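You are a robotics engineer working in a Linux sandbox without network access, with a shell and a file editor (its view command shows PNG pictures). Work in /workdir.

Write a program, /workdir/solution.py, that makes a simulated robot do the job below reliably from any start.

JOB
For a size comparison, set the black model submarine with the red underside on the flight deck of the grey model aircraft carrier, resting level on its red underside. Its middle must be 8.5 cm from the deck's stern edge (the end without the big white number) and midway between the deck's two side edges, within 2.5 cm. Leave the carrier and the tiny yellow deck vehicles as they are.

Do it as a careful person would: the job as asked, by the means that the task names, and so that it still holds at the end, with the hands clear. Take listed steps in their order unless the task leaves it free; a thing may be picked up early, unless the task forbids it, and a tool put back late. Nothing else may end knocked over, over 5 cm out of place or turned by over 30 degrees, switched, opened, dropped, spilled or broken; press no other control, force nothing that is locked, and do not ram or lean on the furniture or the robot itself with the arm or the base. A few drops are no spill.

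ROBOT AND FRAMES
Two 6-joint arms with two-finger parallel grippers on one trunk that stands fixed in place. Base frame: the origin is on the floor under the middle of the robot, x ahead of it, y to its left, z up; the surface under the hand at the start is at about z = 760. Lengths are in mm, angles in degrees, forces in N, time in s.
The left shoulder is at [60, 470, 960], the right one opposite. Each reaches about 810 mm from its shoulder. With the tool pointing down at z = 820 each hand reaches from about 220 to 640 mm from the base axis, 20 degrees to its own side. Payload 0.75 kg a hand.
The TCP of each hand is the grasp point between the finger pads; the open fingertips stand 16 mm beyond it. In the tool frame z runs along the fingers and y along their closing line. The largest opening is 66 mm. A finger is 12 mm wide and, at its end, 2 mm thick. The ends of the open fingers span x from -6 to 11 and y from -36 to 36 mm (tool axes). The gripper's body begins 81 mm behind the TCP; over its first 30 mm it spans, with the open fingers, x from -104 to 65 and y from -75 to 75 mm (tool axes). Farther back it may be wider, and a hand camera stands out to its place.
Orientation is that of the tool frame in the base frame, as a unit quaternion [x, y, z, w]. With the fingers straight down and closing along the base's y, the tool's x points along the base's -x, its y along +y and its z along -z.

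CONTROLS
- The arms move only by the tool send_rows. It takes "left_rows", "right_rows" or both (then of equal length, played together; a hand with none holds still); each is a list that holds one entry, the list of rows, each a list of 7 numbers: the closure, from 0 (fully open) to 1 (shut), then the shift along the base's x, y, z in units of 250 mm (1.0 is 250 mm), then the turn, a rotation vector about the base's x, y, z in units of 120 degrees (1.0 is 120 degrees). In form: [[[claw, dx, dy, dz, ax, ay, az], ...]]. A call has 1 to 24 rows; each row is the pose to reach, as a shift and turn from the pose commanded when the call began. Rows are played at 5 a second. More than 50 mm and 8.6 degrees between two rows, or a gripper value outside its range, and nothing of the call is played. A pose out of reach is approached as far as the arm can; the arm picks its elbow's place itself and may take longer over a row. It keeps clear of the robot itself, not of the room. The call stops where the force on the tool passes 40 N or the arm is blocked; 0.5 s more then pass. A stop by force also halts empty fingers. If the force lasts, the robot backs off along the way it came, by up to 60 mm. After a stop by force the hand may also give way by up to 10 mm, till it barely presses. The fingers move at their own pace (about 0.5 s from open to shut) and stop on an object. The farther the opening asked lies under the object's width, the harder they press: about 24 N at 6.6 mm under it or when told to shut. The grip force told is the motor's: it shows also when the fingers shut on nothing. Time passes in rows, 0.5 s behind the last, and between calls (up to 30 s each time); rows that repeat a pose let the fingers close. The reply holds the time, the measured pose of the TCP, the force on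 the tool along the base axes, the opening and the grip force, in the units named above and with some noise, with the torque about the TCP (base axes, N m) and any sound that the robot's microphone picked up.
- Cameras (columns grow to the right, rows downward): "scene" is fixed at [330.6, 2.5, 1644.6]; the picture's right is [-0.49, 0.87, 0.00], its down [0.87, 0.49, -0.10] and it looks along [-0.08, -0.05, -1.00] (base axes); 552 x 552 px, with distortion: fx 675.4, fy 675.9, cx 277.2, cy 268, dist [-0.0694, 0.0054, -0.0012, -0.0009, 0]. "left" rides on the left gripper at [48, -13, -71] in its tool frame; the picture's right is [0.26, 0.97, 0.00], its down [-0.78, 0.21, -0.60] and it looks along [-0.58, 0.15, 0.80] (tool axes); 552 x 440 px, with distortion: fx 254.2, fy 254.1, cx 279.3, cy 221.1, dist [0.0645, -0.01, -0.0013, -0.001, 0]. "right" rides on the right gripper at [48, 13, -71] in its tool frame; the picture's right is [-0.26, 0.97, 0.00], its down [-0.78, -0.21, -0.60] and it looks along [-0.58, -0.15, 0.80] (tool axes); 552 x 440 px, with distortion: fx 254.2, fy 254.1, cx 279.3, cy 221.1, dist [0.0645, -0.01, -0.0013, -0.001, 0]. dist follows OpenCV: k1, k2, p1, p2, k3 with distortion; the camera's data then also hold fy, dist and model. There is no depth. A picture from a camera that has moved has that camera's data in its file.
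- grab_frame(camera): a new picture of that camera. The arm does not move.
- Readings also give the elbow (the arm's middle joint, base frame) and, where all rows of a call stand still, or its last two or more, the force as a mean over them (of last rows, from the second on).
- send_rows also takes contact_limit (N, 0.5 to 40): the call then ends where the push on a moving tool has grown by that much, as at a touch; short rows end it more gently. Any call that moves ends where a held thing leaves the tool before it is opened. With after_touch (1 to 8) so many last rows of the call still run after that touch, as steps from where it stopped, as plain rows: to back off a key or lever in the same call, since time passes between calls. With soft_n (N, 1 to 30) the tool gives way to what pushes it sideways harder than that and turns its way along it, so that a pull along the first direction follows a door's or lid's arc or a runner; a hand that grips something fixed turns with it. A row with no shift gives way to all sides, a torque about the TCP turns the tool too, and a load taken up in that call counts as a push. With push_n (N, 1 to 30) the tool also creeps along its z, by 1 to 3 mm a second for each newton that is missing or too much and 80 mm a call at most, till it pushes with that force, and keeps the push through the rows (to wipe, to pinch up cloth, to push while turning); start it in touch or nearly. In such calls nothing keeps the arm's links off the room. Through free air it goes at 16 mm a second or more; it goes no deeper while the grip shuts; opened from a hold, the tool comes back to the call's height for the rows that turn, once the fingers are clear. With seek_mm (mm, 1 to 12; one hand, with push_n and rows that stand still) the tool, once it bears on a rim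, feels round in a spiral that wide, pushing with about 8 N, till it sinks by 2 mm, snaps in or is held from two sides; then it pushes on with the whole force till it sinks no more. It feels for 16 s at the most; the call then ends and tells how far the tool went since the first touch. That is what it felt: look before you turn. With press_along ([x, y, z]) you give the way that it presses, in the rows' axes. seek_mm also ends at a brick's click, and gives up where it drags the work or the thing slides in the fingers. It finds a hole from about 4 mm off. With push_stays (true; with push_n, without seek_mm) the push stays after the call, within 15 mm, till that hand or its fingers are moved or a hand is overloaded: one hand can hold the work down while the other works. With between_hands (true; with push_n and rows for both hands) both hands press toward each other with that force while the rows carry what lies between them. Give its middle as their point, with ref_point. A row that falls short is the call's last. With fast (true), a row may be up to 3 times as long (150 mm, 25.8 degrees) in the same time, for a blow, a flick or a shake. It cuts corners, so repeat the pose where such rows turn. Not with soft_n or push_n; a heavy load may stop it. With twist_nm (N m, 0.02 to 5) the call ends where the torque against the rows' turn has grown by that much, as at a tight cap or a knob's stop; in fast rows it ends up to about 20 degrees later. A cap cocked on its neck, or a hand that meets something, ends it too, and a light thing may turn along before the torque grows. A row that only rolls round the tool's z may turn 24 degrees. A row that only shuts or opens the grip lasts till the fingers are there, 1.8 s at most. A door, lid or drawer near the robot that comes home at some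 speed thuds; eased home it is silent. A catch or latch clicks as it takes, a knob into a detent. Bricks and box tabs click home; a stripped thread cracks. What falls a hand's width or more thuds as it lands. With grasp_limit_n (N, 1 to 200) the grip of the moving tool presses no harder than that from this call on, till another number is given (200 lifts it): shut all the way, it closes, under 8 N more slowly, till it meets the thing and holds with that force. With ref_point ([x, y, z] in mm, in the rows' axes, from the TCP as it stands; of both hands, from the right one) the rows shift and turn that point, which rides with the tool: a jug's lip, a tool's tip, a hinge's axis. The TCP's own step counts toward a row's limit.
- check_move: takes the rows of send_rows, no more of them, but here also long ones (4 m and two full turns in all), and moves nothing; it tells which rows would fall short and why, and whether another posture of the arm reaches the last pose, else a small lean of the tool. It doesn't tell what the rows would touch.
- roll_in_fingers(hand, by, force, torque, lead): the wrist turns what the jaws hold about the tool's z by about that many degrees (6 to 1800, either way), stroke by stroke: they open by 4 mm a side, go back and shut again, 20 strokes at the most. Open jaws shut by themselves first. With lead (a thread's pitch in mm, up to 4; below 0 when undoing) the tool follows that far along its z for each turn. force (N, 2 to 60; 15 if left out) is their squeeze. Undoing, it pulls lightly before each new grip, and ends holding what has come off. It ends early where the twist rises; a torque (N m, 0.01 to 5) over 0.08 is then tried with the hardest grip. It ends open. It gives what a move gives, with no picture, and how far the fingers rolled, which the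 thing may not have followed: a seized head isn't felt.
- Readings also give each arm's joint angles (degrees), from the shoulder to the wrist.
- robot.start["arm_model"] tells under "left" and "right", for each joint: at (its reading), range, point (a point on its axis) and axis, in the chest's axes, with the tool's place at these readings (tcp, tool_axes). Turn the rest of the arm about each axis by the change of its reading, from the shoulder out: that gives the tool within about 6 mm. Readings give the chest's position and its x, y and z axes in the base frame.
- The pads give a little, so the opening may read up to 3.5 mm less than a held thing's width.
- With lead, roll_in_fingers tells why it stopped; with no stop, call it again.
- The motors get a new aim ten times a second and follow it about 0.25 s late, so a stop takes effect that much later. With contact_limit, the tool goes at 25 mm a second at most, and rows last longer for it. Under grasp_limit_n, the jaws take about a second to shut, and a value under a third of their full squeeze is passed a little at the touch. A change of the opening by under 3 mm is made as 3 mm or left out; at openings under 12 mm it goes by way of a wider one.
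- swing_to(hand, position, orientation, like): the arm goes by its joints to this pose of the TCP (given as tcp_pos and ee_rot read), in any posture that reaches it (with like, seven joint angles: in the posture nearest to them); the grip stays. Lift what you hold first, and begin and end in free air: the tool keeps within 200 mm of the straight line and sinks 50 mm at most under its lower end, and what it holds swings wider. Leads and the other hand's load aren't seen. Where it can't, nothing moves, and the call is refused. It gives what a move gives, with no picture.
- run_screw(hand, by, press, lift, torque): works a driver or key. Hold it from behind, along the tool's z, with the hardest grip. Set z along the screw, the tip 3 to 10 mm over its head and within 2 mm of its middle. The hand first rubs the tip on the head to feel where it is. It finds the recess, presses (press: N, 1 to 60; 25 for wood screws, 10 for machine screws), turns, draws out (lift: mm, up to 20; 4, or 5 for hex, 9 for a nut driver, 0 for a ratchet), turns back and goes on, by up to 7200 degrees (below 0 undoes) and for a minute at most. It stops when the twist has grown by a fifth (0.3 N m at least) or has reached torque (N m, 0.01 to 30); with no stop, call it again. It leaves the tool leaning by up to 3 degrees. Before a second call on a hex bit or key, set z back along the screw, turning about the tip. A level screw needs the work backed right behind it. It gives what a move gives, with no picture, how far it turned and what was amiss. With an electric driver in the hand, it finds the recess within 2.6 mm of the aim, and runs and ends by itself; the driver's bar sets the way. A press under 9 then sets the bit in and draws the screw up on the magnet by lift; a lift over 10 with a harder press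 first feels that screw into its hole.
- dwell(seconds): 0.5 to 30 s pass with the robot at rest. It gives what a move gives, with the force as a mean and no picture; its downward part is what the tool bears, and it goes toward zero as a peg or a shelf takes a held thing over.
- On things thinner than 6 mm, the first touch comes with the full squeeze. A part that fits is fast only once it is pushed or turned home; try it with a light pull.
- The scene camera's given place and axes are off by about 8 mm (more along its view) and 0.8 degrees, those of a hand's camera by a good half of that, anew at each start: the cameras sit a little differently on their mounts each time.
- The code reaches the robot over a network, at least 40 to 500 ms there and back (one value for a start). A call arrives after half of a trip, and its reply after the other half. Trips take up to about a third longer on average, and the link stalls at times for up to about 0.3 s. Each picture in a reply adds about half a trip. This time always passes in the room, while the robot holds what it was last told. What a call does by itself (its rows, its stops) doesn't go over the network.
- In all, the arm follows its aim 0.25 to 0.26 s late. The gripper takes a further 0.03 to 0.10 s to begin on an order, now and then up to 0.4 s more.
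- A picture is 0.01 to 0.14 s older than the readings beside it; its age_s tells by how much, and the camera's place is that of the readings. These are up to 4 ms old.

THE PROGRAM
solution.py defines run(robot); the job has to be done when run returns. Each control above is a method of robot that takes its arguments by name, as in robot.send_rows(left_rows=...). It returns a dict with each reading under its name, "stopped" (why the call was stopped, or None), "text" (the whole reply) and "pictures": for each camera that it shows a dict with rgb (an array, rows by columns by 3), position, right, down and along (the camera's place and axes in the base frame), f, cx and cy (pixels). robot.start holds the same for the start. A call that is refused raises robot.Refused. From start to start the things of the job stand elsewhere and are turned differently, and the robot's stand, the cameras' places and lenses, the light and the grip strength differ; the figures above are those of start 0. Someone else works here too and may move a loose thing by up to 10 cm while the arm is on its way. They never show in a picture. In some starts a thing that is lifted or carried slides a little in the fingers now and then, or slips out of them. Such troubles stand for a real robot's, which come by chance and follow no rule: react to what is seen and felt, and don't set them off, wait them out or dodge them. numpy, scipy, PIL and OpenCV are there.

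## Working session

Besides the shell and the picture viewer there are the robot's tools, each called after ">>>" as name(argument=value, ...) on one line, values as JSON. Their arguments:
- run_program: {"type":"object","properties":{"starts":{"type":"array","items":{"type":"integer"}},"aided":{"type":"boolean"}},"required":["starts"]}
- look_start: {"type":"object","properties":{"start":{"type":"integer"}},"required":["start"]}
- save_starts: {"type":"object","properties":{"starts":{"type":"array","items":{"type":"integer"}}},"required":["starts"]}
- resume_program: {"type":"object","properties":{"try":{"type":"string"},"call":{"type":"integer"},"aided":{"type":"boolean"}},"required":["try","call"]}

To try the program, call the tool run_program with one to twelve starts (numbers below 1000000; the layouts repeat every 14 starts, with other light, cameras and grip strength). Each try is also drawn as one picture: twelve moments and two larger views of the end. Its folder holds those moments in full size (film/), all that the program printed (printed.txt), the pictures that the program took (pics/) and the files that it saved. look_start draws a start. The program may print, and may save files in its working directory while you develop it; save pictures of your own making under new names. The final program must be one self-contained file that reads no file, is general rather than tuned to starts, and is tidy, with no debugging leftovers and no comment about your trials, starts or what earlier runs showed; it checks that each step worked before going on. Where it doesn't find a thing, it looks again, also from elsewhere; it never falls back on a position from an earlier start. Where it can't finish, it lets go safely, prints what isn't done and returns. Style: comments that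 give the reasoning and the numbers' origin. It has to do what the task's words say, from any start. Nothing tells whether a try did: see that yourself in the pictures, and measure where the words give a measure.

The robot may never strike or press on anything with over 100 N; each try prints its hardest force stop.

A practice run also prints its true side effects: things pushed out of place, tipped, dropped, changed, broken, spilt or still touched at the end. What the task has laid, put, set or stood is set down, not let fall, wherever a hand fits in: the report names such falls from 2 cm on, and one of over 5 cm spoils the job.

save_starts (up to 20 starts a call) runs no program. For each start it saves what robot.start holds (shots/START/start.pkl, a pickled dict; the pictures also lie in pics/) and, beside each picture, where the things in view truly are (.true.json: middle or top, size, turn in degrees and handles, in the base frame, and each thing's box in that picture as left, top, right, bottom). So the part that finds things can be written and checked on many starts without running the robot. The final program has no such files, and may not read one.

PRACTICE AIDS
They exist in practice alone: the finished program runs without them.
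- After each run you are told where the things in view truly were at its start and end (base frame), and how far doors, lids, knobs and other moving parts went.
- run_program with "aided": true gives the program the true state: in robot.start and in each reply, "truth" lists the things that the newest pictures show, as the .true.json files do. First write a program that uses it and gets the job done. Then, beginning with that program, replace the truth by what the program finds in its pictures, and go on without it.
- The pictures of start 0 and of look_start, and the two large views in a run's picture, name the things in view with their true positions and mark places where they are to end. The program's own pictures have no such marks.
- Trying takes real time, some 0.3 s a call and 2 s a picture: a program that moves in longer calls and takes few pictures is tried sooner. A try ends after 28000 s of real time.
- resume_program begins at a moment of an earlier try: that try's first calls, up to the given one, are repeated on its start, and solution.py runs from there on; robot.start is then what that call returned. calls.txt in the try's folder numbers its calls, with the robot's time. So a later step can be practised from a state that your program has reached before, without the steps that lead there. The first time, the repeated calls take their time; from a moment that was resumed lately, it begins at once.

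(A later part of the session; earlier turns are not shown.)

```bash
cd /workdir; ls; ls runs | tail -30; wc -l dev/p*.py; cat dev/build.sh; python3 dev/brief.py runs/019_* | cut -c1-175
```

```text
dev
pics
runs
shots
solution.py
start0
016_start30
016_start32
016_start33
016_start34
016_start35
016_start36
016_start41
017_start33
017_start36
017_start41
018_start42
018_start43
018_start44
018_start45
018_start46
018_start47
018_start48
018_start49
018_start50
018_start51
018_start52
018_start55
019_start56
019_start57
019_start59
019_start60
019_start63
019_start65
019_start66
019_start68
   518 dev/p1_vision.py
   482 dev/p1_vision_v1.py
   304 dev/p2_arm.py
   194 dev/p3_plan.py
   446 dev/p4_drop.py
   438 dev/p4_task.py
  2382 total
#!/bin/bash
# build.sh [final] : dev build keeps the #DBG lines
cd /workdir
if [ "$1" = final ]; then cat dev/p1_vision.py dev/p2_arm.py dev/p3_plan.py dev/p4_task.py | grep -v '#DBG' > solution.py
else cat dev/p1_vision.py dev/p2_arm.py dev/p3_plan.py ${1:-dev/p4_task.py} > solution.py; fi
cp solution.py dev/sol.py; python3 -m py_compile dev/sol.py
== runs/019_start56 Not yet done: test drop 0.
Done: the submarine rests on the aft flight deck.
  14.2 PLAN left turn 0 pitch 30 along -8 lean 0 open 40 depth 6.5 -> 0 [3.3 -163.0 -73.0] -0.0   P0 299 -15 777 y90 t0 | 462 -15 842 y90
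  66.8 PLAN left turn 0 pitch 30 along 4 lean 0 open 40 depth 6.5 -> 0 [3.3 -163.0 -73.0] 0.0 
  104.0 push -0.15 height -0.74 drift [-1.1 -0.4 -0.5] [-0.8 0.2 -0.2] misses -0.24 -0.02
  108.9 GRIP wanted 0 got -0.95 in tool [-5.9 0.1 6.8] jump [0.6 0.3 -0.0]   P9 298 -15 778 y90 t0 | 462 -15 842 y90
  116.7 TROUBLE test drop 0 
  137.8 PLAN left turn 0 pitch 30 along -8 lean 0 open 40 depth 6.5 -> 0 [5.3 -163.0 -73.0] 0.0   P12 299 -17 777 y90 t0 | 462 -15 842 y90
  181.6 PLAN left turn 0 pitch 30 along 4 lean 0 open 40 depth 6.5 -> 0 [5.3 -163.0 -73.0] 0.0 
  222.2 push -0.16 height 0.14 drift [-0.9 1.1 -0.7] [0.1 -1.7 0.9] misses 1.35 0.92 0.71 0.58 -0.51 -0.92 -0.39
  227.5 GRIP wanted 0 got -1.34 in tool [-8.5 0.2 6.6] jump [0.6 -0.7 -0.0]   P21 299 -17 777 y90 t1 | 462 -15 842 y90
  269.2 released, tips 5.17   P29 462 -14 866 y90 t1 | 462 -15 842 y90
  277.9 result [0.3 -1.6 -0.2] -0.08   P31 463 -14 859 y90 t0 | 462 -15 842 y90
== runs/019_start57 
  File "solution.py", line 1447, in run
    job.attempt()
    ~~~~~~~~~~~^^
  File "solution.py", line 1427, in attempt
    self.carry(pick, place, goal)
    ~~~~~~~~~~^^^^^^^^^^^^^^^^^^^
  File "solution.py", line 1304, in carry
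    pts = [route[:1], route[:2] + [between(route[1], route[2], 0.4)], route[:3] + [between(route[2], route[3], 0.35)], route[:3] + [between(route[2], route[3], 0.8)]][k]
                                           ~~~~~^^^
IndexError: list index out of range
  11.9 PLAN left turn 180 pitch 10 along 4 lean 0 open 40 depth 6.5 -> 0 [117.3 -159.8 -73.0] -0.0   P0 343 159 777 y135 t0 | 373 351 842 y135
  58.8 PLAN left turn 180 pitch 10 along 4 lean 0 open 40 depth 6.5 -> 0 [117.3 -159.8 -73.0] 0.0 
  96.8 push 0.17 height -0.75 drift [-1.7 -1.7 -1.0] [0.5 1.6 0.3] misses 1.87 0.2
  101.9 GRIP wanted 0 got 0.6 in tool [0.9 0.3 10.8] jump [-0.3 -0.1 -0.3] 
== runs/019_start59 Not yet done: test drop 1.
Done: the submarine rests on the aft flight deck.
  13.4 PLAN left turn 0 pitch 35 along 4 lean 0 open 40 depth 6.5 -> 0 [-13.3 -169.3 -73.0] -0.0   P0 346 49 777 y90 t0 | 512 35 842 y90
  66.2 PLAN left turn 0 pitch 35 along 4 lean 0 open 40 depth 6.5 -> 0 [-13.3 -169.3 -73.0] 0.0 
  106.4 push -0.12 height -0.47 drift [1.6 0.6 -0.6] [-0.0 -0.4 0.1] misses 0.76 0.66 0.56 0.36
  111.8 GRIP wanted 0 got 9.48 in tool [-9.6 0.3 3.9] jump [0.1 1.5 -0.2]   P9 343 50 777 y90 t11 | 512 35 842 y90
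  122.2 push 1.65 height -0.2 drift [2.4 -0.1 0.1] [-0.3 1.4 -0.3] misses -1.71 -0.45 -0.75 -0.31
  126.9 GRIP wanted 0 got -8.67 in tool [-10.7 -0.1 3.8] jump [0.5 -0.9 -0.2]   P11 349 50 777 y90 t8 | 512 35 842 y90
  134.4 push -1.37 height 0.41 drift [2.6 -0.3 0.4] [-0.1 -1.0 -0.0] misses 1.25 0.16
  138.9 GRIP wanted 0 got -2.77 in tool [-11.1 -0.0 4.1] jump [0.4 -0.1 0.0]   P13 346 50 777 y90 t2 | 512 35 842 y90
  148.6 TROUBLE test drop 1 
  167.0 PLAN left turn 0 pitch 35 along 4 lean 0 open 40 depth 6.5 -> 0 [-3.4 -151.2 -73.0] -0.0   P16 363 39 777 y91 t2 | 512 35 842 y90
  209.6 PLAN left turn 0 pitch 35 along 4 lean 0 open 40 depth 6.5 -> 0 [-3.4 -151.2 -73.0] 0.0 
  229.6 PLAN left turn 0 pitch 35 along 4 lean -5 open 40 depth 6.1 -> 0 [-48.7 -171.5 -73.4] 0.0   P22 349 88 774 y96 t50 | 512 35 842 y90
  294.9 push -7.33 height -0.34 drift [-1.1 -1.2 -0.8] [-0.5 -6.5 0.5] misses 6.22 0.75 -0.45 -0.44 -0.73 -0.58 -0.61 -0.47
  299.9 GRIP wanted -5 got 5.94 in tool [-7.6 0.4 5.6] jump [0.8 -0.1 0.1]   P28 334 86 777 y96 t8 | 512 35 842 y90
  310.4 push 1.77 height -1.11 drift [-0.2 1.0 -0.1] [-1.3 1.1 -1.0] misses -0.9 -1.61 -1.1 0.52 0.36
  315.6 GRIP wanted -5 got 2.58 in tool [-6.9 0.0 5.5] jump [0.3 0.0 -0.0]   P30 337 86 778 y96 t4 | 512 35 842 y90
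  352.1 released, tips 1.06   P38 514 37 868 y90 t2 | 512 35 842 y90
  361.9 result [-1.8 -0.1 -0.3] 0.87   P40 514 38 859 y90 t1 | 512 35 842 y90
== runs/019_start60 Not yet done: test drop 1.
Done: the submarine rests on the aft flight deck.
  10.9 PLAN left turn 180 pitch 10 along 4 lean 0 open 40 depth 6.5 -> 0 [88.7 -191.7 -73.0] -0.0   P0 300 157 777 y135 t0 | 373 351 842 y135
  61.3 PLAN left turn 180 pitch 10 along 4 lean 0 open 40 depth 6.5 -> 0 [88.7 -191.7 -73.0] 0.0 
  106.5 push -0.01 height -0.03 drift [-2.7 -0.3 0.6] [-0.8 0.4 -0.6] misses 0.41 0.81 0.64 -0.06
  111.7 GRIP wanted 0 got -0.15 in tool [-1.9 0.2 11.2] jump [0.3 0.2 0.0]   P9 300 158 777 y135 t0 | 373 351 842 y135
  124.9 TROUBLE test drop 1 
  138.8 PLAN left turn 180 pitch 10 along 4 lean 0 open 40 depth 6.5 -> 0 [3.8 -152.4 -73.0] -0.0   P12 267 243 777 y136 t0 | 373 351 842 y135
  182.7 PLAN left turn 180 pitch 10 along 4 lean 0 open 40 depth 6.5 -> 0 [3.8 -152.4 -73.0] 0.0 
    204.7 spot 0.66 0 [283.0 180.0 764.4] [-44.4 4.5 0.3] moved [14.5 -62.2 -4.5] P18 280 181 777 y136 t20 | 373 351 842 y135
    215.8 spot 0.78 0 [282.9 180.2 766.5] [-44.4 2.3 0.1] moved [14.4 -62.1 -2.3] P19 280 181 777 y136 t20 | 373 351 842 y135
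  256.2 PLAN left turn 180 pitch 10 along 4 lean 0 open 40 depth 6.5 -> 0 [57.4 -189.7 -72.1] 0.0   P23 280 181 777 y136 t20 | 373 351 842 y135
  293.1 PLAN left turn 180 pitch 10 along 4 lean 0 open 40 depth 6.5 -> 0 [57.4 -189.7 -72.1] -0.0 
  338.4 push 3.23 height 0.91 drift [1.2 -0.3 0.2] [1.4 3.6 0.7] misses 3.58 1.81 1.47 -0.44 -0.61 -0.21
  343.7 GRIP wanted 0 got 5.13 in tool [4.4 0.3 13.1] jump [-0.1 -0.5 -0.4]   P32 284 184 777 y135 t5 | 373 351 842 y135
  386.1 released, tips 3.97   P40 373 355 866 y135 t1 | 373 351 842 y135
  395.2 result [-1.0 0.1 -0.8] 0.55   P42 372 355 859 y135 t1 | 373 351 842 y135
== runs/019_start63 Not yet done: the fingers do not get down round the submarine.
Not yet done: test drop 2.
Not yet done: the submarine lies 5 mm off, rolled by 5 degrees.
Done: the submarine rests on the aft flight deck.
  13.5 PLAN left turn 0 pitch 40 along 4 lean 0 open 40 depth 6.5 -> 0 [124.9 -173.5 -73.0] -0.0   P0 338 -88 777 y90 t0 | 512 35 842 y90
  66.4 PLAN left turn 0 pitch 40 along 4 lean 0 open 40 depth 6.5 -> 0 [124.9 -173.5 -73.0] 0.0 
  86.7 PLAN left turn 0 pitch 35 along -20 lean 15 open 34 depth 3.2 -> 0 [211.7 -146.9 -74.5] 0.0   P6 361 -172 777 y91 t22 | 512 35 842 y90
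  145.4 push 1.27 height 1.4 drift [2.1 0.9 0.9] [0.3 -0.0 0.5] misses -0.21 0.64 0.75 0.74 -0.14
  178.6 TROUBLE the fingers do not get down round the submarine 
  197.4 PLAN left turn 0 pitch 40 along -20 lean 15 open 34 depth 3.2 -> 0 [206.5 -146.5 -73.0] -0.0   P16 362 -172 777 y91 t17 | 512 35 842 y90
  247.3 PLAN left turn 0 pitch 35 along -20 lean 15 open 34 depth 3.2 -> 0 [206.5 -146.5 -73.0] -0.0 
  291.0 push 0.57 height -0.44 drift [-0.9 0.9 0.2] [-0.2 -0.2 -0.6] misses 0.3 -0.05
  295.3 GRIP wanted 15 got 18.37 in tool [10.4 0.3 21.8] jump [0.2 0.2 0.1]   P25 362 -172 777 y91 t18 | 512 35 842 y90
  313.8 TROUBLE test drop 2 
  331.5 PLAN left turn 0 pitch 35 along -8 lean 10 open 34 depth 4.8 -> 0 [1.3 -99.8 -49.0] 0.0   P28 413 37 797 y90 t3 | 512 35 842 y90
  379.2 PLAN left turn 0 pitch 30 along -20 lean 5 open 28 depth 6.5 -> 0 [1.3 -99.8 -49.0] 0.0 
  412.9 push -0.79 height -1.17 drift [-2.6 -0.7 -0.5] [-1.0 0.1 -0.7] misses -0.11 0.03
  417.3 GRIP wanted 5 got 0.52 in tool [15.9 0.3 19.2] jump [-0.3 -0.2 -0.4]   P37 412 37 797 y90 t3 | 512 35 842 y90
  459.4 released, tips 0.96   P45 516 37 872 y89 t3 | 512 35 842 y90
  467.7 result [0.1 5.4 0.3] 4.79   P47 519 36 859 y89 t4 | 512 35 842 y90
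  467.7 PLAN left turn 0 pitch 40 along 4 lean 0 open 40 depth 5.5 -> 0 [0.1 5.4 9.3] 0.0 
  499.8 push 0.57 height -2.1 drift [-3.1 -3.4 -2.2] [-0.1 4.2 0.1] misses -4.11 -0.74 -0.54 0.17
  504.3 GRIP wanted 0 got -7.28 in tool [-5.4 -0.1 4.9] jump [-0.0 -0.4 -0.0]   P52 522 36 859 y90 t7 | 512 35 842 y90
  513.4 push -1.15 height -2.62 drift [-2.8 0.9 -2.1] [0.2 -1.8 -0.5] misses 2.1 0.9 0.38 0.28
  518.8 GRIP wanted 0 got 4.92 in tool [-5.5 0.1 4.3] jump [-0.2 1.1 -0.2]   P54 518 37 859 y90 t6 | 511 35 842 y90
  545.4 released, tips 6.5   P60 512 38 867 y90 t1 | 511 35 842 y90
  553.5 result [-0.8 -0.5 -1.2] 0.37   P62 513 38 859 y90 t1 | 511 35 842 y90
== runs/019_start65 Not yet done: test drop 1.
Not yet done: the submarine lies 7 mm off, rolled by 4 degrees.
Done: the submarine rests on the aft flight deck.
  14.5 PLAN left turn 0 pitch 35 along 4 lean 0 open 40 depth 6.5 -> 0 [15.2 -164.7 -73.0] 0.0   P0 302 -21 777 y90 t0 | 462 -15 842 y90
  69.3 PLAN left turn 0 pitch 30 along 4 lean 0 open 40 depth 6.5 -> 0 [15.2 -164.7 -73.0] -0.0 
  90.5 PLAN left turn 0 pitch 30 along 4 lean 0 open 40 depth 6.5 -> 0 [64.1 -150.2 -73.1] -0.0   P6 313 -77 777 y91 t4 | 462 -15 842 y90
  131.4 push 0.69 height -2.54 drift [0.5 0.2 -2.0] [-0.7 0.6 -0.5] misses -0.42 -1.08 0.18
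  136.8 GRIP wanted 0 got -7.74 in tool [-8.2 0.1 3.9] jump [1.4 0.2 -0.0]   P12 315 -78 777 y91 t8 | 462 -15 842 y90
  148.3 push -1.3 height -2.31 drift [0.7 0.0 -2.3] [0.1 -1.4 0.0] misses 1.37 0.51 0.74 -1.63 -0.07
  153.8 GRIP wanted 0 got 8.85 in tool [-8.1 0.1 4.5] jump [0.4 0.4 -0.3]   P14 311 -78 777 y90 t9 | 462 -15 842 y90
  163.7 push 1.42 height -1.41 drift [1.1 -0.5 -1.0] [-0.8 2.2 -0.5] misses -1.97 0.33 0.27
  168.9 GRIP wanted 0 got -8.75 in tool [-8.0 -0.1 4.8] jump [0.9 -0.4 -0.2]   P16 316 -78 777 y90 t9 | 462 -15 842 y90
  180.4 TROUBLE test drop 1   P17 316 -78 777 y91 t9 | 462 -15 842 y90
  200.7 PLAN left turn 0 pitch 30 along -8 lean 0 open 40 depth 6.5 -> 0 [8.6 -153.6 -73.0] 0.0   P19 318 -14 776 y90 t27 | 462 -15 842 y90
  246.0 PLAN left turn 0 pitch 30 along 4 lean 0 open 40 depth 6.5 -> 0 [8.6 -153.6 -73.0] 0.0 
  299.3 push -4.28 height 0.98 drift [2.2 0.6 0.2] [0.9 -5.3 0.7] misses 4.92 1.55 0.72 0.62 0.51 -0.64 -0.74 -0.76 -0.65 -0.58
  304.4 GRIP wanted 0 got -11.07 in tool [-10.3 0.1 5.3] jump [-1.3 -0.6 0.1]   P28 312 -14 777 y89 t11 | 462 -15 842 y90
  311.9 push -1.86 height 0.39 drift [1.6 0.5 0.1] [-0.1 -1.9 0.3] misses 2.13 0.15
  317.3 GRIP wanted 0 got -2.71 in tool [-10.5 0.0 5.8] jump [1.4 0.4 0.0]   P30 308 -14 778 y89 t2 | 462 -15 842 y90
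  353.6 released, tips 4.46   P37 460 -15 867 y90 t0 | 462 -15 842 y90
  362.5 result [1.7 -6.8 0.0] 4.36   P39 457 -15 859 y90 t7 | 462 -15 842 y90
  362.5 PLAN left turn 0 pitch 30 along 4 lean 0 open 40 depth 5.5 -> 0 [1.7 -6.8 9.0] 0.0 
  406.4 push 0.92 height -0.08 drift [1.3 0.7 0.0] [0.2 0.3 -0.1] misses -0.01 0.3 0.3
  411.4 GRIP wanted 0 got -1.54 in tool [-9.8 0.2 6.1] jump [-0.3 0.1 0.3]   P45 459 -15 859 y90 t0 | 462 -15 842 y90
  444.8 released, tips 9.6   P51 465 -15 871 y90 t1 | 462 -15 842 y90
  453.6 result [5.0 4.4 0.0] 2.69   P53 468 -19 859 y90 t2 | 462 -15 842 y90
== runs/019_start66 Not yet done: test drop 3.
Done: the submarine rests on the aft flight deck.
  13.6 PLAN left turn 0 pitch 30 along 4 lean 5 open 40 depth 6.1 -> 0 [165.3 -167.3 -73.0] 0.0   P0 300 -76 777 y90 t0 | 462 85 842 y90
  66.6 PLAN left turn 0 pitch 30 along 4 lean 5 open 40 depth 6.1 -> 0 [165.3 -167.3 -73.0] -0.0 
  104.8 push -0.98 height -2.36 drift [0.5 1.4 -2.2] [-1.3 -1.8 -0.1] misses 2.11 1.42 1.14 0.26
  109.5 GRIP wanted 5 got 12.68 in tool [-7.1 0.1 4.8] jump [0.2 0.5 0.4]   P9 297 -75 777 y90 t12 | 462 85 842 y90
  119.5 push 1.17 height -2.31 drift [-0.1 0.2 -2.2] [-1.1 1.6 -0.1] misses -1.27 -0.55 0.6 0.34
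  124.8 GRIP wanted 5 got 14.35 in tool [-7.1 0.0 4.9] jump [0.4 1.0 0.1]   P11 297 -75 777 y90 t14 | 462 85 842 y90
  131.7 push 1.45 height -2.24 drift [-0.4 1.4 -2.0] [-0.3 0.2 -0.2] misses -0.35 -0.11
  136.8 GRIP wanted 5 got -0.97 in tool [-6.6 -0.1 4.9] jump [0.2 0.5 -0.0]   P13 299 -76 778 y90 t0 | 462 85 842 y90
  153.1 TROUBLE test drop 3 
  170.7 PLAN left turn 0 pitch 30 along 16 lean 0 open 40 depth 5.5 -> 0 [-2.0 -36.0 9.0] 0.0   P16 434 90 859 y89 t5 | 462 85 842 y90
  216.3 PLAN left turn 0 pitch 30 along 16 lean 0 open 40 depth 5.5 -> 0 [-2.0 -36.0 9.0] 0.0 
    241.3 spot 0.65 3 [428.0 90.0 851.2] [-91.0 -0.3 -6.8] moved [-0.6 -0.2 -0.2] P23 434 90 859 y89 t5 | 462 85 842 y90
  251.6 push -1.13 height -1.9 drift [-2.4 -0.0 -2.2] [-0.0 -1.3 0.3] misses 1.04 -0.34 -0.25
  256.6 GRIP wanted 0 got 7.87 in tool [-16.3 0.5 0.9] jump [0.3 -0.3 -0.3]   P24 430 90 859 y90 t10 | 462 85 842 y90
  266.0 push 1.27 height -0.73 drift [-2.4 0.4 -1.3] [0.2 0.5 0.6] misses -0.89 -0.82 -0.6 -0.34
  271.3 GRIP wanted 0 got -2.57 in tool [-17.3 -0.3 1.5] jump [-0.0 -1.0 -0.3]   P26 434 90 859 y89 t1 | 462 85 842 y90
  297.3 released, tips 4.45   P32 463 87 866 y90 t1 | 462 85 842 y90
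  305.4 result [-0.5 -0.3 -0.0] 1.48   P34 464 87 859 y90 t2 | 462 85 842 y90
== runs/019_start68 Not yet done: test drop 2.
Done: the submarine rests on the aft flight deck.
  13.7 PLAN left turn 0 pitch 35 along 4 lean 0 open 40 depth 6.5 -> 0 [119.1 -195.6 -73.0] 0.0   P0 314 -83 777 y90 t0 | 512 35 842 y90
  69.6 PLAN left turn 0 pitch 35 along 4 lean 0 open 40 depth 6.5 -> 0 [119.1 -195.6 -73.0] 0.0 
  112.6 push -0.46 height -1.12 drift [-2.4 -1.4 -1.5] [0.6 0.7 0.4] misses -0.94 -0.25
  118.2 GRIP wanted 0 got -3.45 in tool [-7.2 0.2 5.5] jump [0.7 -0.9 -0.1] 
  136.4 TROUBLE test drop 2 
  155.6 PLAN left turn 0 pitch 35 along 4 lean 5 open 28 depth 6.5 -> 0 [-0.7 -99.0 -49.0] 0.0   P12 414 37 797 y90 t0 | 512 35 842 y90
  205.2 PLAN left turn 0 pitch 35 along 4 lean 5 open 28 depth 6.5 -> 0 [-0.7 -99.0 -49.0] -0.0 
  253.9 push -1.03 height -1.59 drift [0.8 1.5 -0.3] [-1.0 -2.2 -1.3] misses 2.64 1.91 -1.04 -1.27 -1.45 0.19
  258.4 GRIP wanted 5 got 11.19 in tool [-8.0 0.4 3.5] jump [0.9 2.1 0.8]   P21 409 36 797 y90 t13 | 512 35 842 y90
    275.4 held 0.77 3 17.4 [368.2 31.4 880.2] [-89.2 2.4 5.9] moved [0.1 -0.1 -3.0 -1.8 0.1 0.2] P25 364 35 889 y91 t8 | 512 35 842 y90
    281.5 held 0.97 3 17.4 [517.3 34.0 873.3] [-90.1 4.2 6.8] moved [0.1 -0.1 -2.8 -1.5 -0.8 -0.1] P26 513 40 882 y90 t9 | 512 35 842 y90
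  302.4 released, tips 8.36   P29 514 38 866 y90 t1 | 512 35 842 y90
  313.6 result [-2.4 -0.3 -0.7] 0.1   P31 514 39 859 y90 t1 | 512 35 842 y90
```

```bash
cd /workdir; cat dev/p1_vision.py
```

```text
"""Set the model submarine on the aft flight deck of the model aircraft carrier.

The arm's readings are off by several millimetres and degrees, while the hull is only 18 mm
thick.  So the scene camera gives rough places only, and every fine move is aimed with the
hand's own camera: the fingertips show where that camera sits, the deck's paint shows how the
hand truly stands, and the submarine's outline shows where it lies, on the table or in the grip.
"""
from functools import lru_cache, partial
from itertools import product

import cv2
import numpy as np
from scipy.optimize import least_squares
from scipy.spatial.transform import Rotation

# ---------------------------------------------------------------------------------------------
# Shapes, in mm, measured on the models from rectified pictures.
# ---------------------------------------------------------------------------------------------
TABLE_Z = 760.0                 # given
BOARD_Z = TABLE_Z + 24.0        # the carrier's wooden display board
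DECK_Z = TABLE_Z + 82.0

# Deck frame: x to the bow, y to port, z up.  Its origin is the spot that the job names: 85 mm
# from the stern edge and midway between the side edges (which lie 51 mm to either side there).
DECK_OUTLINE = [(-87, 30), (-51, 27), (-50, 34), (-21, 35), (-16, 51), (211, 51), (298, 62),
                (310, 19), (424, 5), (474, -5), (475, -36), (411, -49), (339, -49), (294, -85),
                (37, -76), (34, -55), (-49, -45), (-64, -35), (-84, -28)]
DECK_PAINT = [  # (width, middle line) of each white or yellow mark
    (2.8, [(-80.7, 5.0), (45.7, 15.6), (289.1, 56.4)]),
    (2.6, [(-77.4, -1.1), (67.6, 1.2), (292.5, 45.8)]),
    (3.0, [(-62.6, -12.5), (66.1, -13.8), (295.3, 28.8)]),
    (3.0, [(-51.8, -19.0), (64.4, -22.3), (296.4, 23.1)]),
    (3.0, [(40.9, 21.4), (289.1, 62.1)]),
    (3.0, [(92.4, 47.5), (158.2, 42.8)]),
    (4.0, [(293.8, 5.1), (421.8, 3.1)]),
    (4.0, [(295.5, -41.3), (437.5, -30.1)]),
    (3.0, [(-86.6, 29.8), (-83.6, -27.6)]),
    (6.5, [(62.7, -31.0), (71.4, -31.0)]),
    (6.0, [(40.8, 30.8), (53.8, 32.2)])]
ISLAND = ((95, -75, 0), (160, -22, 86))     # box round the tower, masts included

# Submarine frame: x to its bow, z through the sail, the origin in the middle of the hull's axis.
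HULL_X = [-65, -55, -45, -35, -25, 50, 56, 62, 67, 71, 73.5, 75]
HULL_R = [1.5, 5.3, 7.2, 8.5, 8.9, 8.9, 8.6, 7.8, 6.6, 4.6, 2.7, 0.0]
HULL_RADIUS = 9.0
STERN_PLANES = (-63.1, -57.0, 11.9)         # red: aft edge, fore edge, half span
HATCHES = np.array([(-24.2, 0, 9.3), (-18.2, 0, 9.3), (14.8, 0, 9.3)])      # light, on top

# Tool frame: corners of the fingertip on the +y side, with y counted from its gripping face.
TIP_FRONT = np.array([8.0, 0.0, 16.0])
TIP_BACK = np.array([-2.0, 0.0, 16.0])
FINGER_EDGES = [(TIP_FRONT + (4.0, 10.6, -20), TIP_FRONT + (0, 2, 0)), (TIP_FRONT, TIP_BACK),
                (TIP_BACK, TIP_BACK + (-6.9, 1.9, -20))]


# ---------------------------------------------------------------------------------------------
# Geometry.  A pose is a 4 x 4 matrix.
# ---------------------------------------------------------------------------------------------
def pose(place=(0, 0, 0), yaw=0.0, pitch=0.0, roll=0.0):
    """Turned about z by yaw, then about its x by roll, then nose up by pitch (degrees)."""
    T = np.eye(4)
    T[:3, :3] = Rotation.from_euler("ZXY", [yaw, roll, -pitch], degrees=True).as_matrix()
    T[:3, 3] = place
    return T


def nudged(T, shift, turn=(0, 0, 0)):
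    """T shifted, and turned about its own origin by a rotation vector (degrees, outer axes)."""
    out = T.copy()
    out[:3, :3] = Rotation.from_rotvec(turn, degrees=True).as_matrix() @ T[:3, :3]
    out[:3, 3] += shift
    return out


def gap(A, B):
    """The shift and the rotation vector (degrees) that take pose A to pose B, as six numbers."""
    turn = Rotation.from_matrix(B[:3, :3] @ A[:3, :3].T).as_rotvec(degrees=True)
    return np.r_[B[:3, 3] - A[:3, 3], turn]


def apply(T, points):
    return np.asarray(points, float) @ T[:3, :3].T + T[:3, 3]


def heading(T):
    return np.degrees(np.arctan2(T[1, 0], T[0, 0]))


def level(T):
    return pose(T[:3, 3], heading(T))


def between(A, B, share):
    return nudged(A, *np.split(gap(A, B) * share, 2))


def pitch_of(T):
    return np.degrees(np.arcsin(T[2, 0]))


def roll_of(T):
    return np.degrees(np.arctan2(T[2, 1], T[2, 2]))


def unit(v):
    return v / np.linalg.norm(v, axis=-1, keepdims=True)


inv = np.linalg.inv
norm = np.linalg.norm


class Raster:
    """A grid of points on a plane z = 0, for looking at that plane from straight above."""

    def __init__(self, x0, x1, y0, y1, step):
        x, y = np.meshgrid(np.arange(x0, x1, step), np.arange(y0, y1, step))
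        self.points = np.stack([x, y, np.zeros_like(x)], -1).astype(float)
        self.x, self.y, self.step = self.points[..., 0], self.points[..., 1], step

    def polygon(self, corners):
        pixels = (np.array(corners) - self.points[0, 0, :2]) / self.step
        mask = np.zeros(self.x.shape, np.uint8)
        return cv2.fillPoly(mask, [np.round(pixels).astype(np.int32)], 1) > 0


def blur(image, sigma):
    return cv2.GaussianBlur(image.astype(np.float32), (0, 0), sigma)


# ---------------------------------------------------------------------------------------------
# Pictures
# ---------------------------------------------------------------------------------------------
class View:
    """A picture with its lens and the camera's pose (x right, y down, z along the view)."""

    def __init__(self, picture):
        self.rgb = picture["rgb"].astype(np.float32)
        self.focal = np.array([picture["f"], picture.get("fy", picture["f"])])
        self.centre = np.array([picture["cx"], picture["cy"]])
        self.dist = picture.get("dist", np.zeros(5))
        axes = np.array([picture["right"], picture["down"], picture["along"]], float).T
        self.pose = pose(picture["position"])
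        self.pose[:3, :3] = Rotation.from_matrix(axes).as_matrix()

    @property
    def eye(self):
        return self.pose[:3, 3]

    def project(self, points):
        local = (points - self.eye) @ self.pose[:3, :3]
        depth = np.maximum(local[..., 2], 1.0)
        # Far outside the picture the distortion polynomial would fold points back into it.
        x, y = (np.clip(local[..., k] / depth, -1.5, 1.5) for k in (0, 1))
        k1, k2, p1, p2, k3 = self.dist
        r2 = x * x + y * y
        radial = 1 + r2 * (k1 + r2 * (k2 + r2 * k3))
        bent = np.stack([x * radial + 2 * p1 * x * y + p2 * (r2 + 2 * x * x),
                         y * radial + p1 * (r2 + 2 * y * y) + 2 * p2 * x * y], -1)
        return bent * self.focal + self.centre

    def inside(self, pixels, margin=1):
        size = np.array(self.rgb.shape[1::-1])
        return ((pixels >= margin) & (pixels <= size - 1 - margin)).all(-1)

    def black_out(self, points):
        """Paint over the convex hull of these points."""
        cv2.fillConvexPoly(self.rgb, cv2.convexHull(self.project(points).astype(np.int32)), 0)

    def rectify(self, points):
        """The colours seen at a grid of points, and which of the points are in the picture."""
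        pixels = self.project(points)
        return sample(self.rgb, pixels), self.inside(pixels)


def sample(image, pixels):
    return cv2.remap(image, pixels.astype(np.float32), None, cv2.INTER_LINEAR,
                     borderMode=cv2.BORDER_REPLICATE)


def with_normals(view, points, outward):
    """Pixels of outline points, and their outward unit normals in the picture."""
    pixels = view.project(points)
    return pixels, unit(view.project(points + 0.1 * outward) - pixels)


def search_outline(brightness, outline, sigma, weights):
    """The corrections, out of many tried, that lay a dark thing's outline on rising brightness.

    outline(x) gives pixels and outward normals for the corrections x, whose expected sizes are
    sigma.  brightness(pixels) takes a row of pixels for each outline point.
    """
    draws, best = np.random.default_rng(0).normal(size=(20000, len(sigma))), 0 * sigma
    for spread, count, width in ((1.3, 20000, 2.0), (0.4, 4000, 1.5), (0.1, 1000, 1.0)):
        pixels, normals = outline(best * sigma)
        motion = np.stack([outline(best * sigma + step)[0] - pixels for step in np.diag(sigma)], 1)
        line = pixels[:, None] + spread * draws[:count] @ motion
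        rise = (brightness(line + width * normals[:, None])
                - brightness(line - width * normals[:, None]))
        tries = best + spread * draws[:count]
        scores = np.average(np.clip(rise, -0.4, 0.8), 0, weights) - 0.004 * (tries ** 2).sum(1)
        best = tries[scores.argmax()]
    return best * sigma


def fit_outline(view, brightness, outline, sigma, x, least_step, marks=lambda x: []):
    """Refine the corrections x by moving each outline point onto the steepest rise near it.

    marks(x) gives further misses to be made small, in units of their expected error.
    Returns x, and which outline points then lie on an edge and which are in the picture.
    """
    for reach in (3, 2, 2):         # pixels
        pixels, normals = outline(x)
        offsets = np.arange(-reach, reach + 0.1, 0.25)
        line = pixels[:, None] + offsets[:, None] * normals[:, None]
        inner, outer = brightness(line - normals[:, None]), brightness(line + normals[:, None])
        # All that is far brighter than the inside is levelled, or a line on the deck just
        # beside the edge would pass for it.
        ceiling = inner.min(1, keepdims=True) + 2
        rise = np.minimum(outer, ceiling) - np.minimum(inner, ceiling)
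        best = (rise * (1 - 0.4 * (offsets / reach) ** 2)).argmax(1)
        edge = line[np.arange(len(line)), best]
        seen = view.inside(pixels, 3)
        found = seen & (rise[np.arange(len(line)), best] > least_step)

        def misses(x):
            return ((outline(x)[0] - edge) * normals).sum(1)

        def residuals(x):
            # A Cauchy loss on the edges alone: strays count little, the prior stays quadratic.
            miss = misses(x)[found] / (0.25 * reach)
            return np.r_[np.sign(miss) * np.sqrt(np.log1p(miss ** 2)), marks(x), x / sigma]

        x = least_squares(residuals, x, x_scale=np.minimum(sigma, 10), max_nfev=12).x
    return x, found & (abs(misses(x)) < 1.2), seen


# ------------------------------------------- the deck ----------------------------------------
class DeckPlan(Raster):
    """The deck's paint, drawn from the stern up to x = bow_end."""

    def __init__(self, bow_end, step):
        super().__init__(-100, bow_end, -90, 70, step)
        self.paint = np.zeros(self.x.shape, np.float32)
        for width, corners in DECK_PAINT:
            for a, b in zip(np.array(corners[:-1]), np.array(corners[1:])):
                t = unit(b - a)
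                along = (self.points[..., :2] - a) @ t
                across = (self.points[..., :2] - a) @ (-t[1], t[0])
                cover = (np.clip((width / 2 - abs(across)) / step + 0.5, 0, 1)
                         * np.clip(np.minimum(along, norm(b - a) - along) / step + 0.7, 0, 1))
                self.paint = np.maximum(self.paint, cover.astype(np.float32))
        (x0, _, _), (x1, y1, _) = ISLAND
        island = (self.x > x0) & (self.x < x1) & (self.y < y1)
        self.flat = self.polygon(DECK_OUTLINE) & ~island
        # Zero on average, so that a surface that is bright all over scores nothing.
        self.pattern = (blur(self.paint, 1.5 / step) - blur(self.paint, 5 / step)) * self.flat


AFT_DECK = DeckPlan(220, 1.0)       # as much as a hand's camera sees
WHOLE_DECK = DeckPlan(480, 1.0)
ROUGH_DECK = DeckPlan(300, 2.0)


def painted(view, points, step):
    """Thin bright marks (0 to 1) at a grid of points, the level round them, and what is seen."""
    colours, seen = view.rectify(points)
    red = np.ascontiguousarray(colours[..., 0])     # white and yellow both stand out in red
    size = int(9 / step) | 1                        # wider than any mark
    ground = cv2.morphologyEx(red, cv2.MORPH_OPEN, np.ones((size, size), np.uint8))
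    full = np.minimum(0.7 * ground + 15, np.maximum(255 - ground, 30))
    return np.clip((red - ground) / full, 0, 1) * seen, ground, seen


def search_deck(view, plan, guess, span, turns):
    """Best match of the paint for each turn, within span of the guess; the best ones first."""
    area = Raster(-100 - span, plan.x.max() + span + 1, -90 - span, 70 + span, plan.step)
    matches = []
    for turn in turns:
        turned = guess @ pose(yaw=turn)
        marks = painted(view, apply(turned, area.points), plan.step)[0]
        scores = cv2.matchTemplate(blur(marks, 1 / plan.step), plan.pattern, cv2.TM_CCORR)
        _, score, _, (i, j) = cv2.minMaxLoc(scores)
        matches.append((score, turned @ pose((i * plan.step - span, j * plan.step - span, 0))))
    return [match for _, match in sorted(matches, key=lambda m: -m[0])]


def fit_deck(view, plan, guess, shift_sigma, turn_sigma):
    """Align the paint with the picture in all six axes, turning about the camera.

    Returns the deck's pose as this camera sees it, the correlation, and the area used (mm2).
    """
    prior = np.repeat([shift_sigma, np.radians(turn_sigma)], 3) ** -2.0
    in_camera = inv(view.pose) @ guess
    x = np.zeros(6)
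    for sigma in [3.0] * 6 + [2.0] * 6 + [1.2] * 6:
        deck = nudged(view.pose, x[:3], np.degrees(x[3:])) @ in_camera
        points = apply(deck, plan.points)
        marks, ground, seen = painted(view, points, plan.step)
        if (seen & plan.flat).sum() < 2000:
            return deck, 0.0, 0
        # Fingers, arms and the submarine are much darker than the deck; so is the floor astern.
        lit = (ground > 0.55 * np.percentile(ground[seen & plan.flat], 70)) | (plan.x < -78)
        use = (cv2.erode((seen & lit).astype(np.uint8), np.ones((5, 5))) > 0) & plan.flat
        cover = blur(use, sigma) + 1e-3
        image, model = blur(marks * use, sigma) / cover, blur(plan.paint * use, sigma) / cover
        if use.sum() < 2000 or min(model[use].std(), image[use].std()) < 0.01:
            return deck, 0.0, 0
        gain, bias = np.polyfit(model[use], image[use], 1)
        miss = image[use] - gain * model[use] - bias
        # How the model's brightness along each ray changes as the deck moves in space.
        rays, up = points[use] - view.eye, deck[:3, 2]
        slope = np.stack(np.gradient(model)[::-1], -1)[use] @ deck[:3, :2].T
        slope -= np.outer((slope * rays).sum(1) / (rays @ up), up)
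        J = -gain * np.c_[slope, np.cross(rays, slope)]
        # Blurred samples are not independent: about 4 pi sigma^2 of them count as one.
        noise = max(1.5 * miss.std(), 0.02)
        weighted = J.T / (noise ** 2 + miss ** 2) / (4 * np.pi * sigma ** 2)
        x += np.linalg.solve(weighted @ J + np.diag(prior), weighted @ miss - prior * x)
    return deck, np.corrcoef(model[use], image[use])[0, 1], int(use.sum())


def find_deck(view, turn_sigma=0.8, last=None):
    """The deck's pose: near its last one, else at any place and turn before the robot; or None.

    turn_sigma is the camera's error, by default as stated for the scene camera.
    """
    if last is None:
        rough = search_deck(view, ROUGH_DECK, pose((450, 0, DECK_Z)), 560, range(0, 360, 3))[:3]
    starts = [search_deck(view, AFT_DECK, guess, 12, (-2, -1, 0, 1, 2))[0]
              for guess in (rough if last is None else [last])]
    deck, match, area = max((fit_deck(view, WHOLE_DECK, start, 8.0, turn_sigma)
                             for start in starts), key=lambda fit: fit[1])
    view.match = (round(float(match), 2), area)  #DBG
    if match < 0.6 or area < 12000:
        return None if last is None else find_deck(view, turn_sigma)
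    # The deck's height is known better than its distance from the camera.
    ray = deck[:3, 3] - view.eye
    return pose(view.eye + ray * (DECK_Z - view.eye[2]) / ray[2], heading(deck))


def deck_in_hand_view(view, guess, span, turn_sigma, plan=AFT_DECK):
    """The deck's pose as a hand's camera sees it, within span of the guess, or None."""
    turns = np.linspace(-1, 1, 11) * (4 if span < 30 else 10 if span < 100 else 15)
    starts = search_deck(view, plan, guess, span, turns)[:3]
    deck, match, area = max((fit_deck(view, plan, start, 3 * turn_sigma + 2, turn_sigma)
                             for start in starts), key=lambda fit: fit[1])
    view.match = (round(float(match), 2), area)  #DBG
    return deck if match > 0.65 and area > 3000 else None


# ----------------------------------------- the fingers ---------------------------------------
def camera_shift(view, opening):
    """How far a hand's camera sits from its stated place (view in the tool frame), or None."""
    t = np.linspace(0.15, 0.85, 10)[:, None]
    points = np.concatenate([a + t * (b - a) for a, b in FINGER_EDGES]) + (0, opening / 2, 0)
    ways = np.repeat([unit(b - a) for a, b in FINGER_EDGES], len(t), 0)
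    points, ways = np.r_[points, points * (1, -1, 1)], np.r_[ways, -ways * (1, -1, 1)]
    outward = np.cross(unit(points - view.eye), ways)
    brightness = partial(sample, blur(2 * np.log(view.rgb.mean(2) + 15), 0.8))

    def outline(x):
        return with_normals(view, points - x, outward)

    sigma = np.full(3, 6.0)         # a little over the stated error
    x = search_outline(brightness, outline, sigma, None)
    x, on_edge, _ = fit_outline(view, brightness, outline, sigma, x, 0.16)
    return x if on_edge.reshape(2, -1).mean(1).min() > 0.55 else None


# ---------------------------------------- the submarine --------------------------------------
def redness(rgb):
    """About 0.45 on the red paint, 0 on anything grey and under 0.15 on wood."""
    r, g, b = np.moveaxis(rgb, -1, 0)
    return (r - 2 * g + b) / (r + g + b + 30)


def lightness(rgb):
    """Falls by 1.5 or more from wood or deck to either hull colour, little between the two."""
    return np.log(rgb + 8) @ np.float32([1.0, 1.5, -0.5])


def yellowness(rgb):
    """About 0.5 on wood, -0.2 on the deck and 0 on either hull colour, in light or shade."""
    return np.log((rgb[..., 1] + 8) / (rgb[..., 2] + 8))


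def search_sub(view, frame, area, turns):
    """Best (score, pose) of a dark hull with red stern planes on the plane z = 0 of frame."""
    colours, seen = view.rectify(apply(frame, area.points))
    red = np.clip((redness(colours) - 0.12) / 0.2, 0, 1) * seen
    # Against wood the hull is told by its lack of colour, against the grey deck by its darkness.
    warmth = (colours[..., 0] - colours[..., 2]) / (colours[..., 0] + colours[..., 2] + 10)
    grey = np.clip((0.25 - warmth) / 0.15, 0, 1) * np.clip((190 - colours[..., 1]) / 60, 0, 1)
    disc = cv2.getStructuringElement(cv2.MORPH_ELLIPSE, (int(30 / area.step) | 1,) * 2)
    dark = np.clip(cv2.morphologyEx(lightness(colours), cv2.MORPH_BLACKHAT, disc) - 0.3, 0, 1)
    hulls = [np.maximum(hull, red) * seen for hull in (grey, dark)]

    def mean_over(image, part, rim):
        kernel = part / part.sum() - rim / rim.sum()
        return np.maximum(cv2.filter2D(image.astype(np.float32), -1, kernel.astype(np.float32),
                                       borderType=cv2.BORDER_CONSTANT), 0)

    half = area.step * np.ceil(85 / area.step)
    stamp = Raster(-half, half + 0.1, -half, half + 0.1, area.step).points
    aft, fore, span = STERN_PLANES
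    best = (0.0, frame)
    for turn in turns:
        x, y, _ = np.moveaxis(apply(pose(yaw=-turn), stamp), -1, 0)
        out = np.hypot(y, np.maximum(x - 75, 0)) - np.interp(x, HULL_X, HULL_R)
        body, rim = (out < -1) & (x > fore), (out > 2) & (out < 9) & (x > fore + 5)
        planes = (x > aft - 1) & (x < fore + 1) & (abs(y) > 4) & (abs(y) < span)
        astern = (x > aft - 14) & (x < aft - 5) & (abs(y) < span)
        scores = (np.maximum(*(mean_over(hull, body, rim) for hull in hulls))
                  * np.sqrt(mean_over(red, planes, astern)))
        j, i = np.unravel_index(scores.argmax(), scores.shape)
        if scores[j, i] > best[0]:
            best = (scores[j, i], frame @ pose(area.points[j, i], turn))
    return best


def sub_outline(view, sub):
    """Pixels and outward normals: 34 along each flank up to the bow, 9 round each stern plane."""
    x = np.r_[np.arange(-50.0, 56, 4), 58, 62, 65, 68, 70.5, 72.5, 74]
    radius = np.interp(x, HULL_X, HULL_R)
    taper = np.interp(x - 0.5, HULL_X, HULL_R) - np.interp(x + 0.5, HULL_X, HULL_R)
    eye = apply(inv(sub), view.eye)
    toward = unit(eye * (0, 1, 1))
    # On each cross section, the two points where the line of sight grazes the hull.
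    sine = np.clip((radius - taper * (eye[0] - x)) / norm(eye[1:]), -0.95, 0.95)[:, None]
    points, outward = [], []
    for side in (1, -1):
        radial = sine * toward + side * np.sqrt(1 - sine ** 2) * np.cross((1, 0, 0), toward)
        points.append(np.outer(x, (1, 0, 0)) + radius[:, None] * radial)
        outward.append(radial + np.outer(taper, (1, 0, 0)))
    aft, fore, span = STERN_PLANES
    for side, k in product((1, -1), (-1.5, 0, 1.5)):
        points.append([(aft, side * (9 + k), 0), (fore, side * (9 + k), 0),
                       ((aft + fore) / 2 + k, side * span, 0)])
        outward.append([(-1, 0, 0), (1, 0, 0), (0, side, 0)])
    points, outward = np.concatenate(points), unit(np.concatenate(outward))
    return with_normals(view, apply(sub, points), outward @ sub[:3, :3].T)


def hull_skin(view, sub, x):
    """The hull's visible side unrolled: its colours, its points, and the roll of each row."""
    eye = apply(inv(sub), view.eye)
    rolls = np.degrees(np.arctan2(-eye[1], eye[2])) + np.arange(-66, 66.1, 1.5)
    x, angle = np.meshgrid(x, np.radians(rolls))
    radius = np.interp(x, HULL_X, HULL_R)
    points = apply(sub, np.stack([x, -radius * np.sin(angle), radius * np.cos(angle)], -1))
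    return view.rectify(points)[0], points, rolls


def find_hatches(view, sub):
    """The hatches that show, their pixels and the roll that they tell; or None.

    Two of the three will do, as one may lie in a glint or behind a finger.
    """
    x = np.arange(-40, 30, 0.25)
    colours, points, rolls = hull_skin(view, sub, x)
    # Glints run along the hull, so only what is short that way counts: a hatch is 3 mm wide.
    green = blur(np.log(colours[..., 1] + 15), 1.5)
    spots = cv2.morphologyEx(green, cv2.MORPH_TOPHAT, np.ones((1, 19), np.uint8))
    strength = blur(spots, 3) - blur(spots, 9)
    shift, scale = np.meshgrid(np.arange(-11, 11, 0.25), np.arange(0.92, 1.085, 0.01))
    columns = np.searchsorted(x, shift.reshape(-1, 1) + scale.reshape(-1, 1) * HATCHES[:, 0])
    each = strength[:, columns]
    row, best = np.unravel_index((np.median(each, -1) + each.mean(-1)).argmax(), each.shape[:2])
    shown = each[row, best] > 0.04
    if shown.sum() < 2 or each[row, best].sum() < 0.15:
        return None
    centres = []
    for column in columns[best][shown]:
        window = np.s_[max(row - 9, 0):row + 10, max(column - 9, 0):column + 10]
        peak = spots[window].max()
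        weight = np.clip(spots[window] - 0.3 * peak, 0, 0.3 * peak)
        centres.append(np.average(points[window].reshape(-1, 3), 0, weight.ravel()))
    return HATCHES[shown], view.project(np.array(centres)), rolls[row]


def fit_sub(view, guess, sigma):
    """Refine the submarine's pose; sigma for its x, y, z, yaw and pitch, whatever its roll.

    Returns the pose, the share of the outline in the picture that lies on edges, and how many
    hatches were seen.  Without them the roll is the guess's and the distance is rough.
    """
    def unrolled(T):
        return pose(T[:3, 3], heading(T), pitch_of(T))

    def moved(x):
        return start @ pose(x[:3], x[3], x[4]) @ pose(roll=x[5])

    def outline(x):
        return sub_outline(view, moved(x))

    def brightness(pixels):
        return np.r_[sample(unlike, pixels[:68]), sample(unred, pixels[68:])]

    # In shadow, wood and deck are as dark as the hull, but they keep their yellow or blue tint.
    cast = np.median(yellowness(hull_skin(view, guess, np.arange(-40.0, 50))[0]))
    tint = abs(blur(yellowness(view.rgb), 0.7) - np.clip(cast, -0.1, 0.1))
    unlike, unred = blur(lightness(view.rgb) + 2 * tint, 0.7), blur(-4 * redness(view.rgb), 0.7)
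    start, roll, fits = unrolled(guess), np.r_[np.zeros(5), roll_of(guess)], []
    # Hull and shadow together pass for a nearer hull, so also search with the distance held.
    for free in (0.1, 1.0):
        x = roll + search_outline(brightness, lambda x: outline(roll + x),
                                  np.r_[sigma, 0] * (1, 1, free, 1, free, 0),
                                  np.repeat([1, 2], [68, 18]))
        x, on_edge, seen = fit_outline(view, brightness, outline, np.r_[sigma, 1000], x, 0.25,
                                       lambda x: x[5] - roll[5])
        hatches, pixels, x[5] = find_hatches(view, unrolled(moved(x))) or ([], [], x[5])
        if len(hatches):
            x, on_edge, seen = fit_outline(
                view, brightness, outline, np.r_[sigma, 1000], x, 0.25,
                lambda x: (view.project(apply(moved(x), hatches)) - pixels).ravel() / 0.25)
        fits.append((moved(x), on_edge.sum() / max(seen.sum(), 30), len(hatches)))
    return max(fits, key=lambda fit: fit[1] + 0.1 * fit[2])
```

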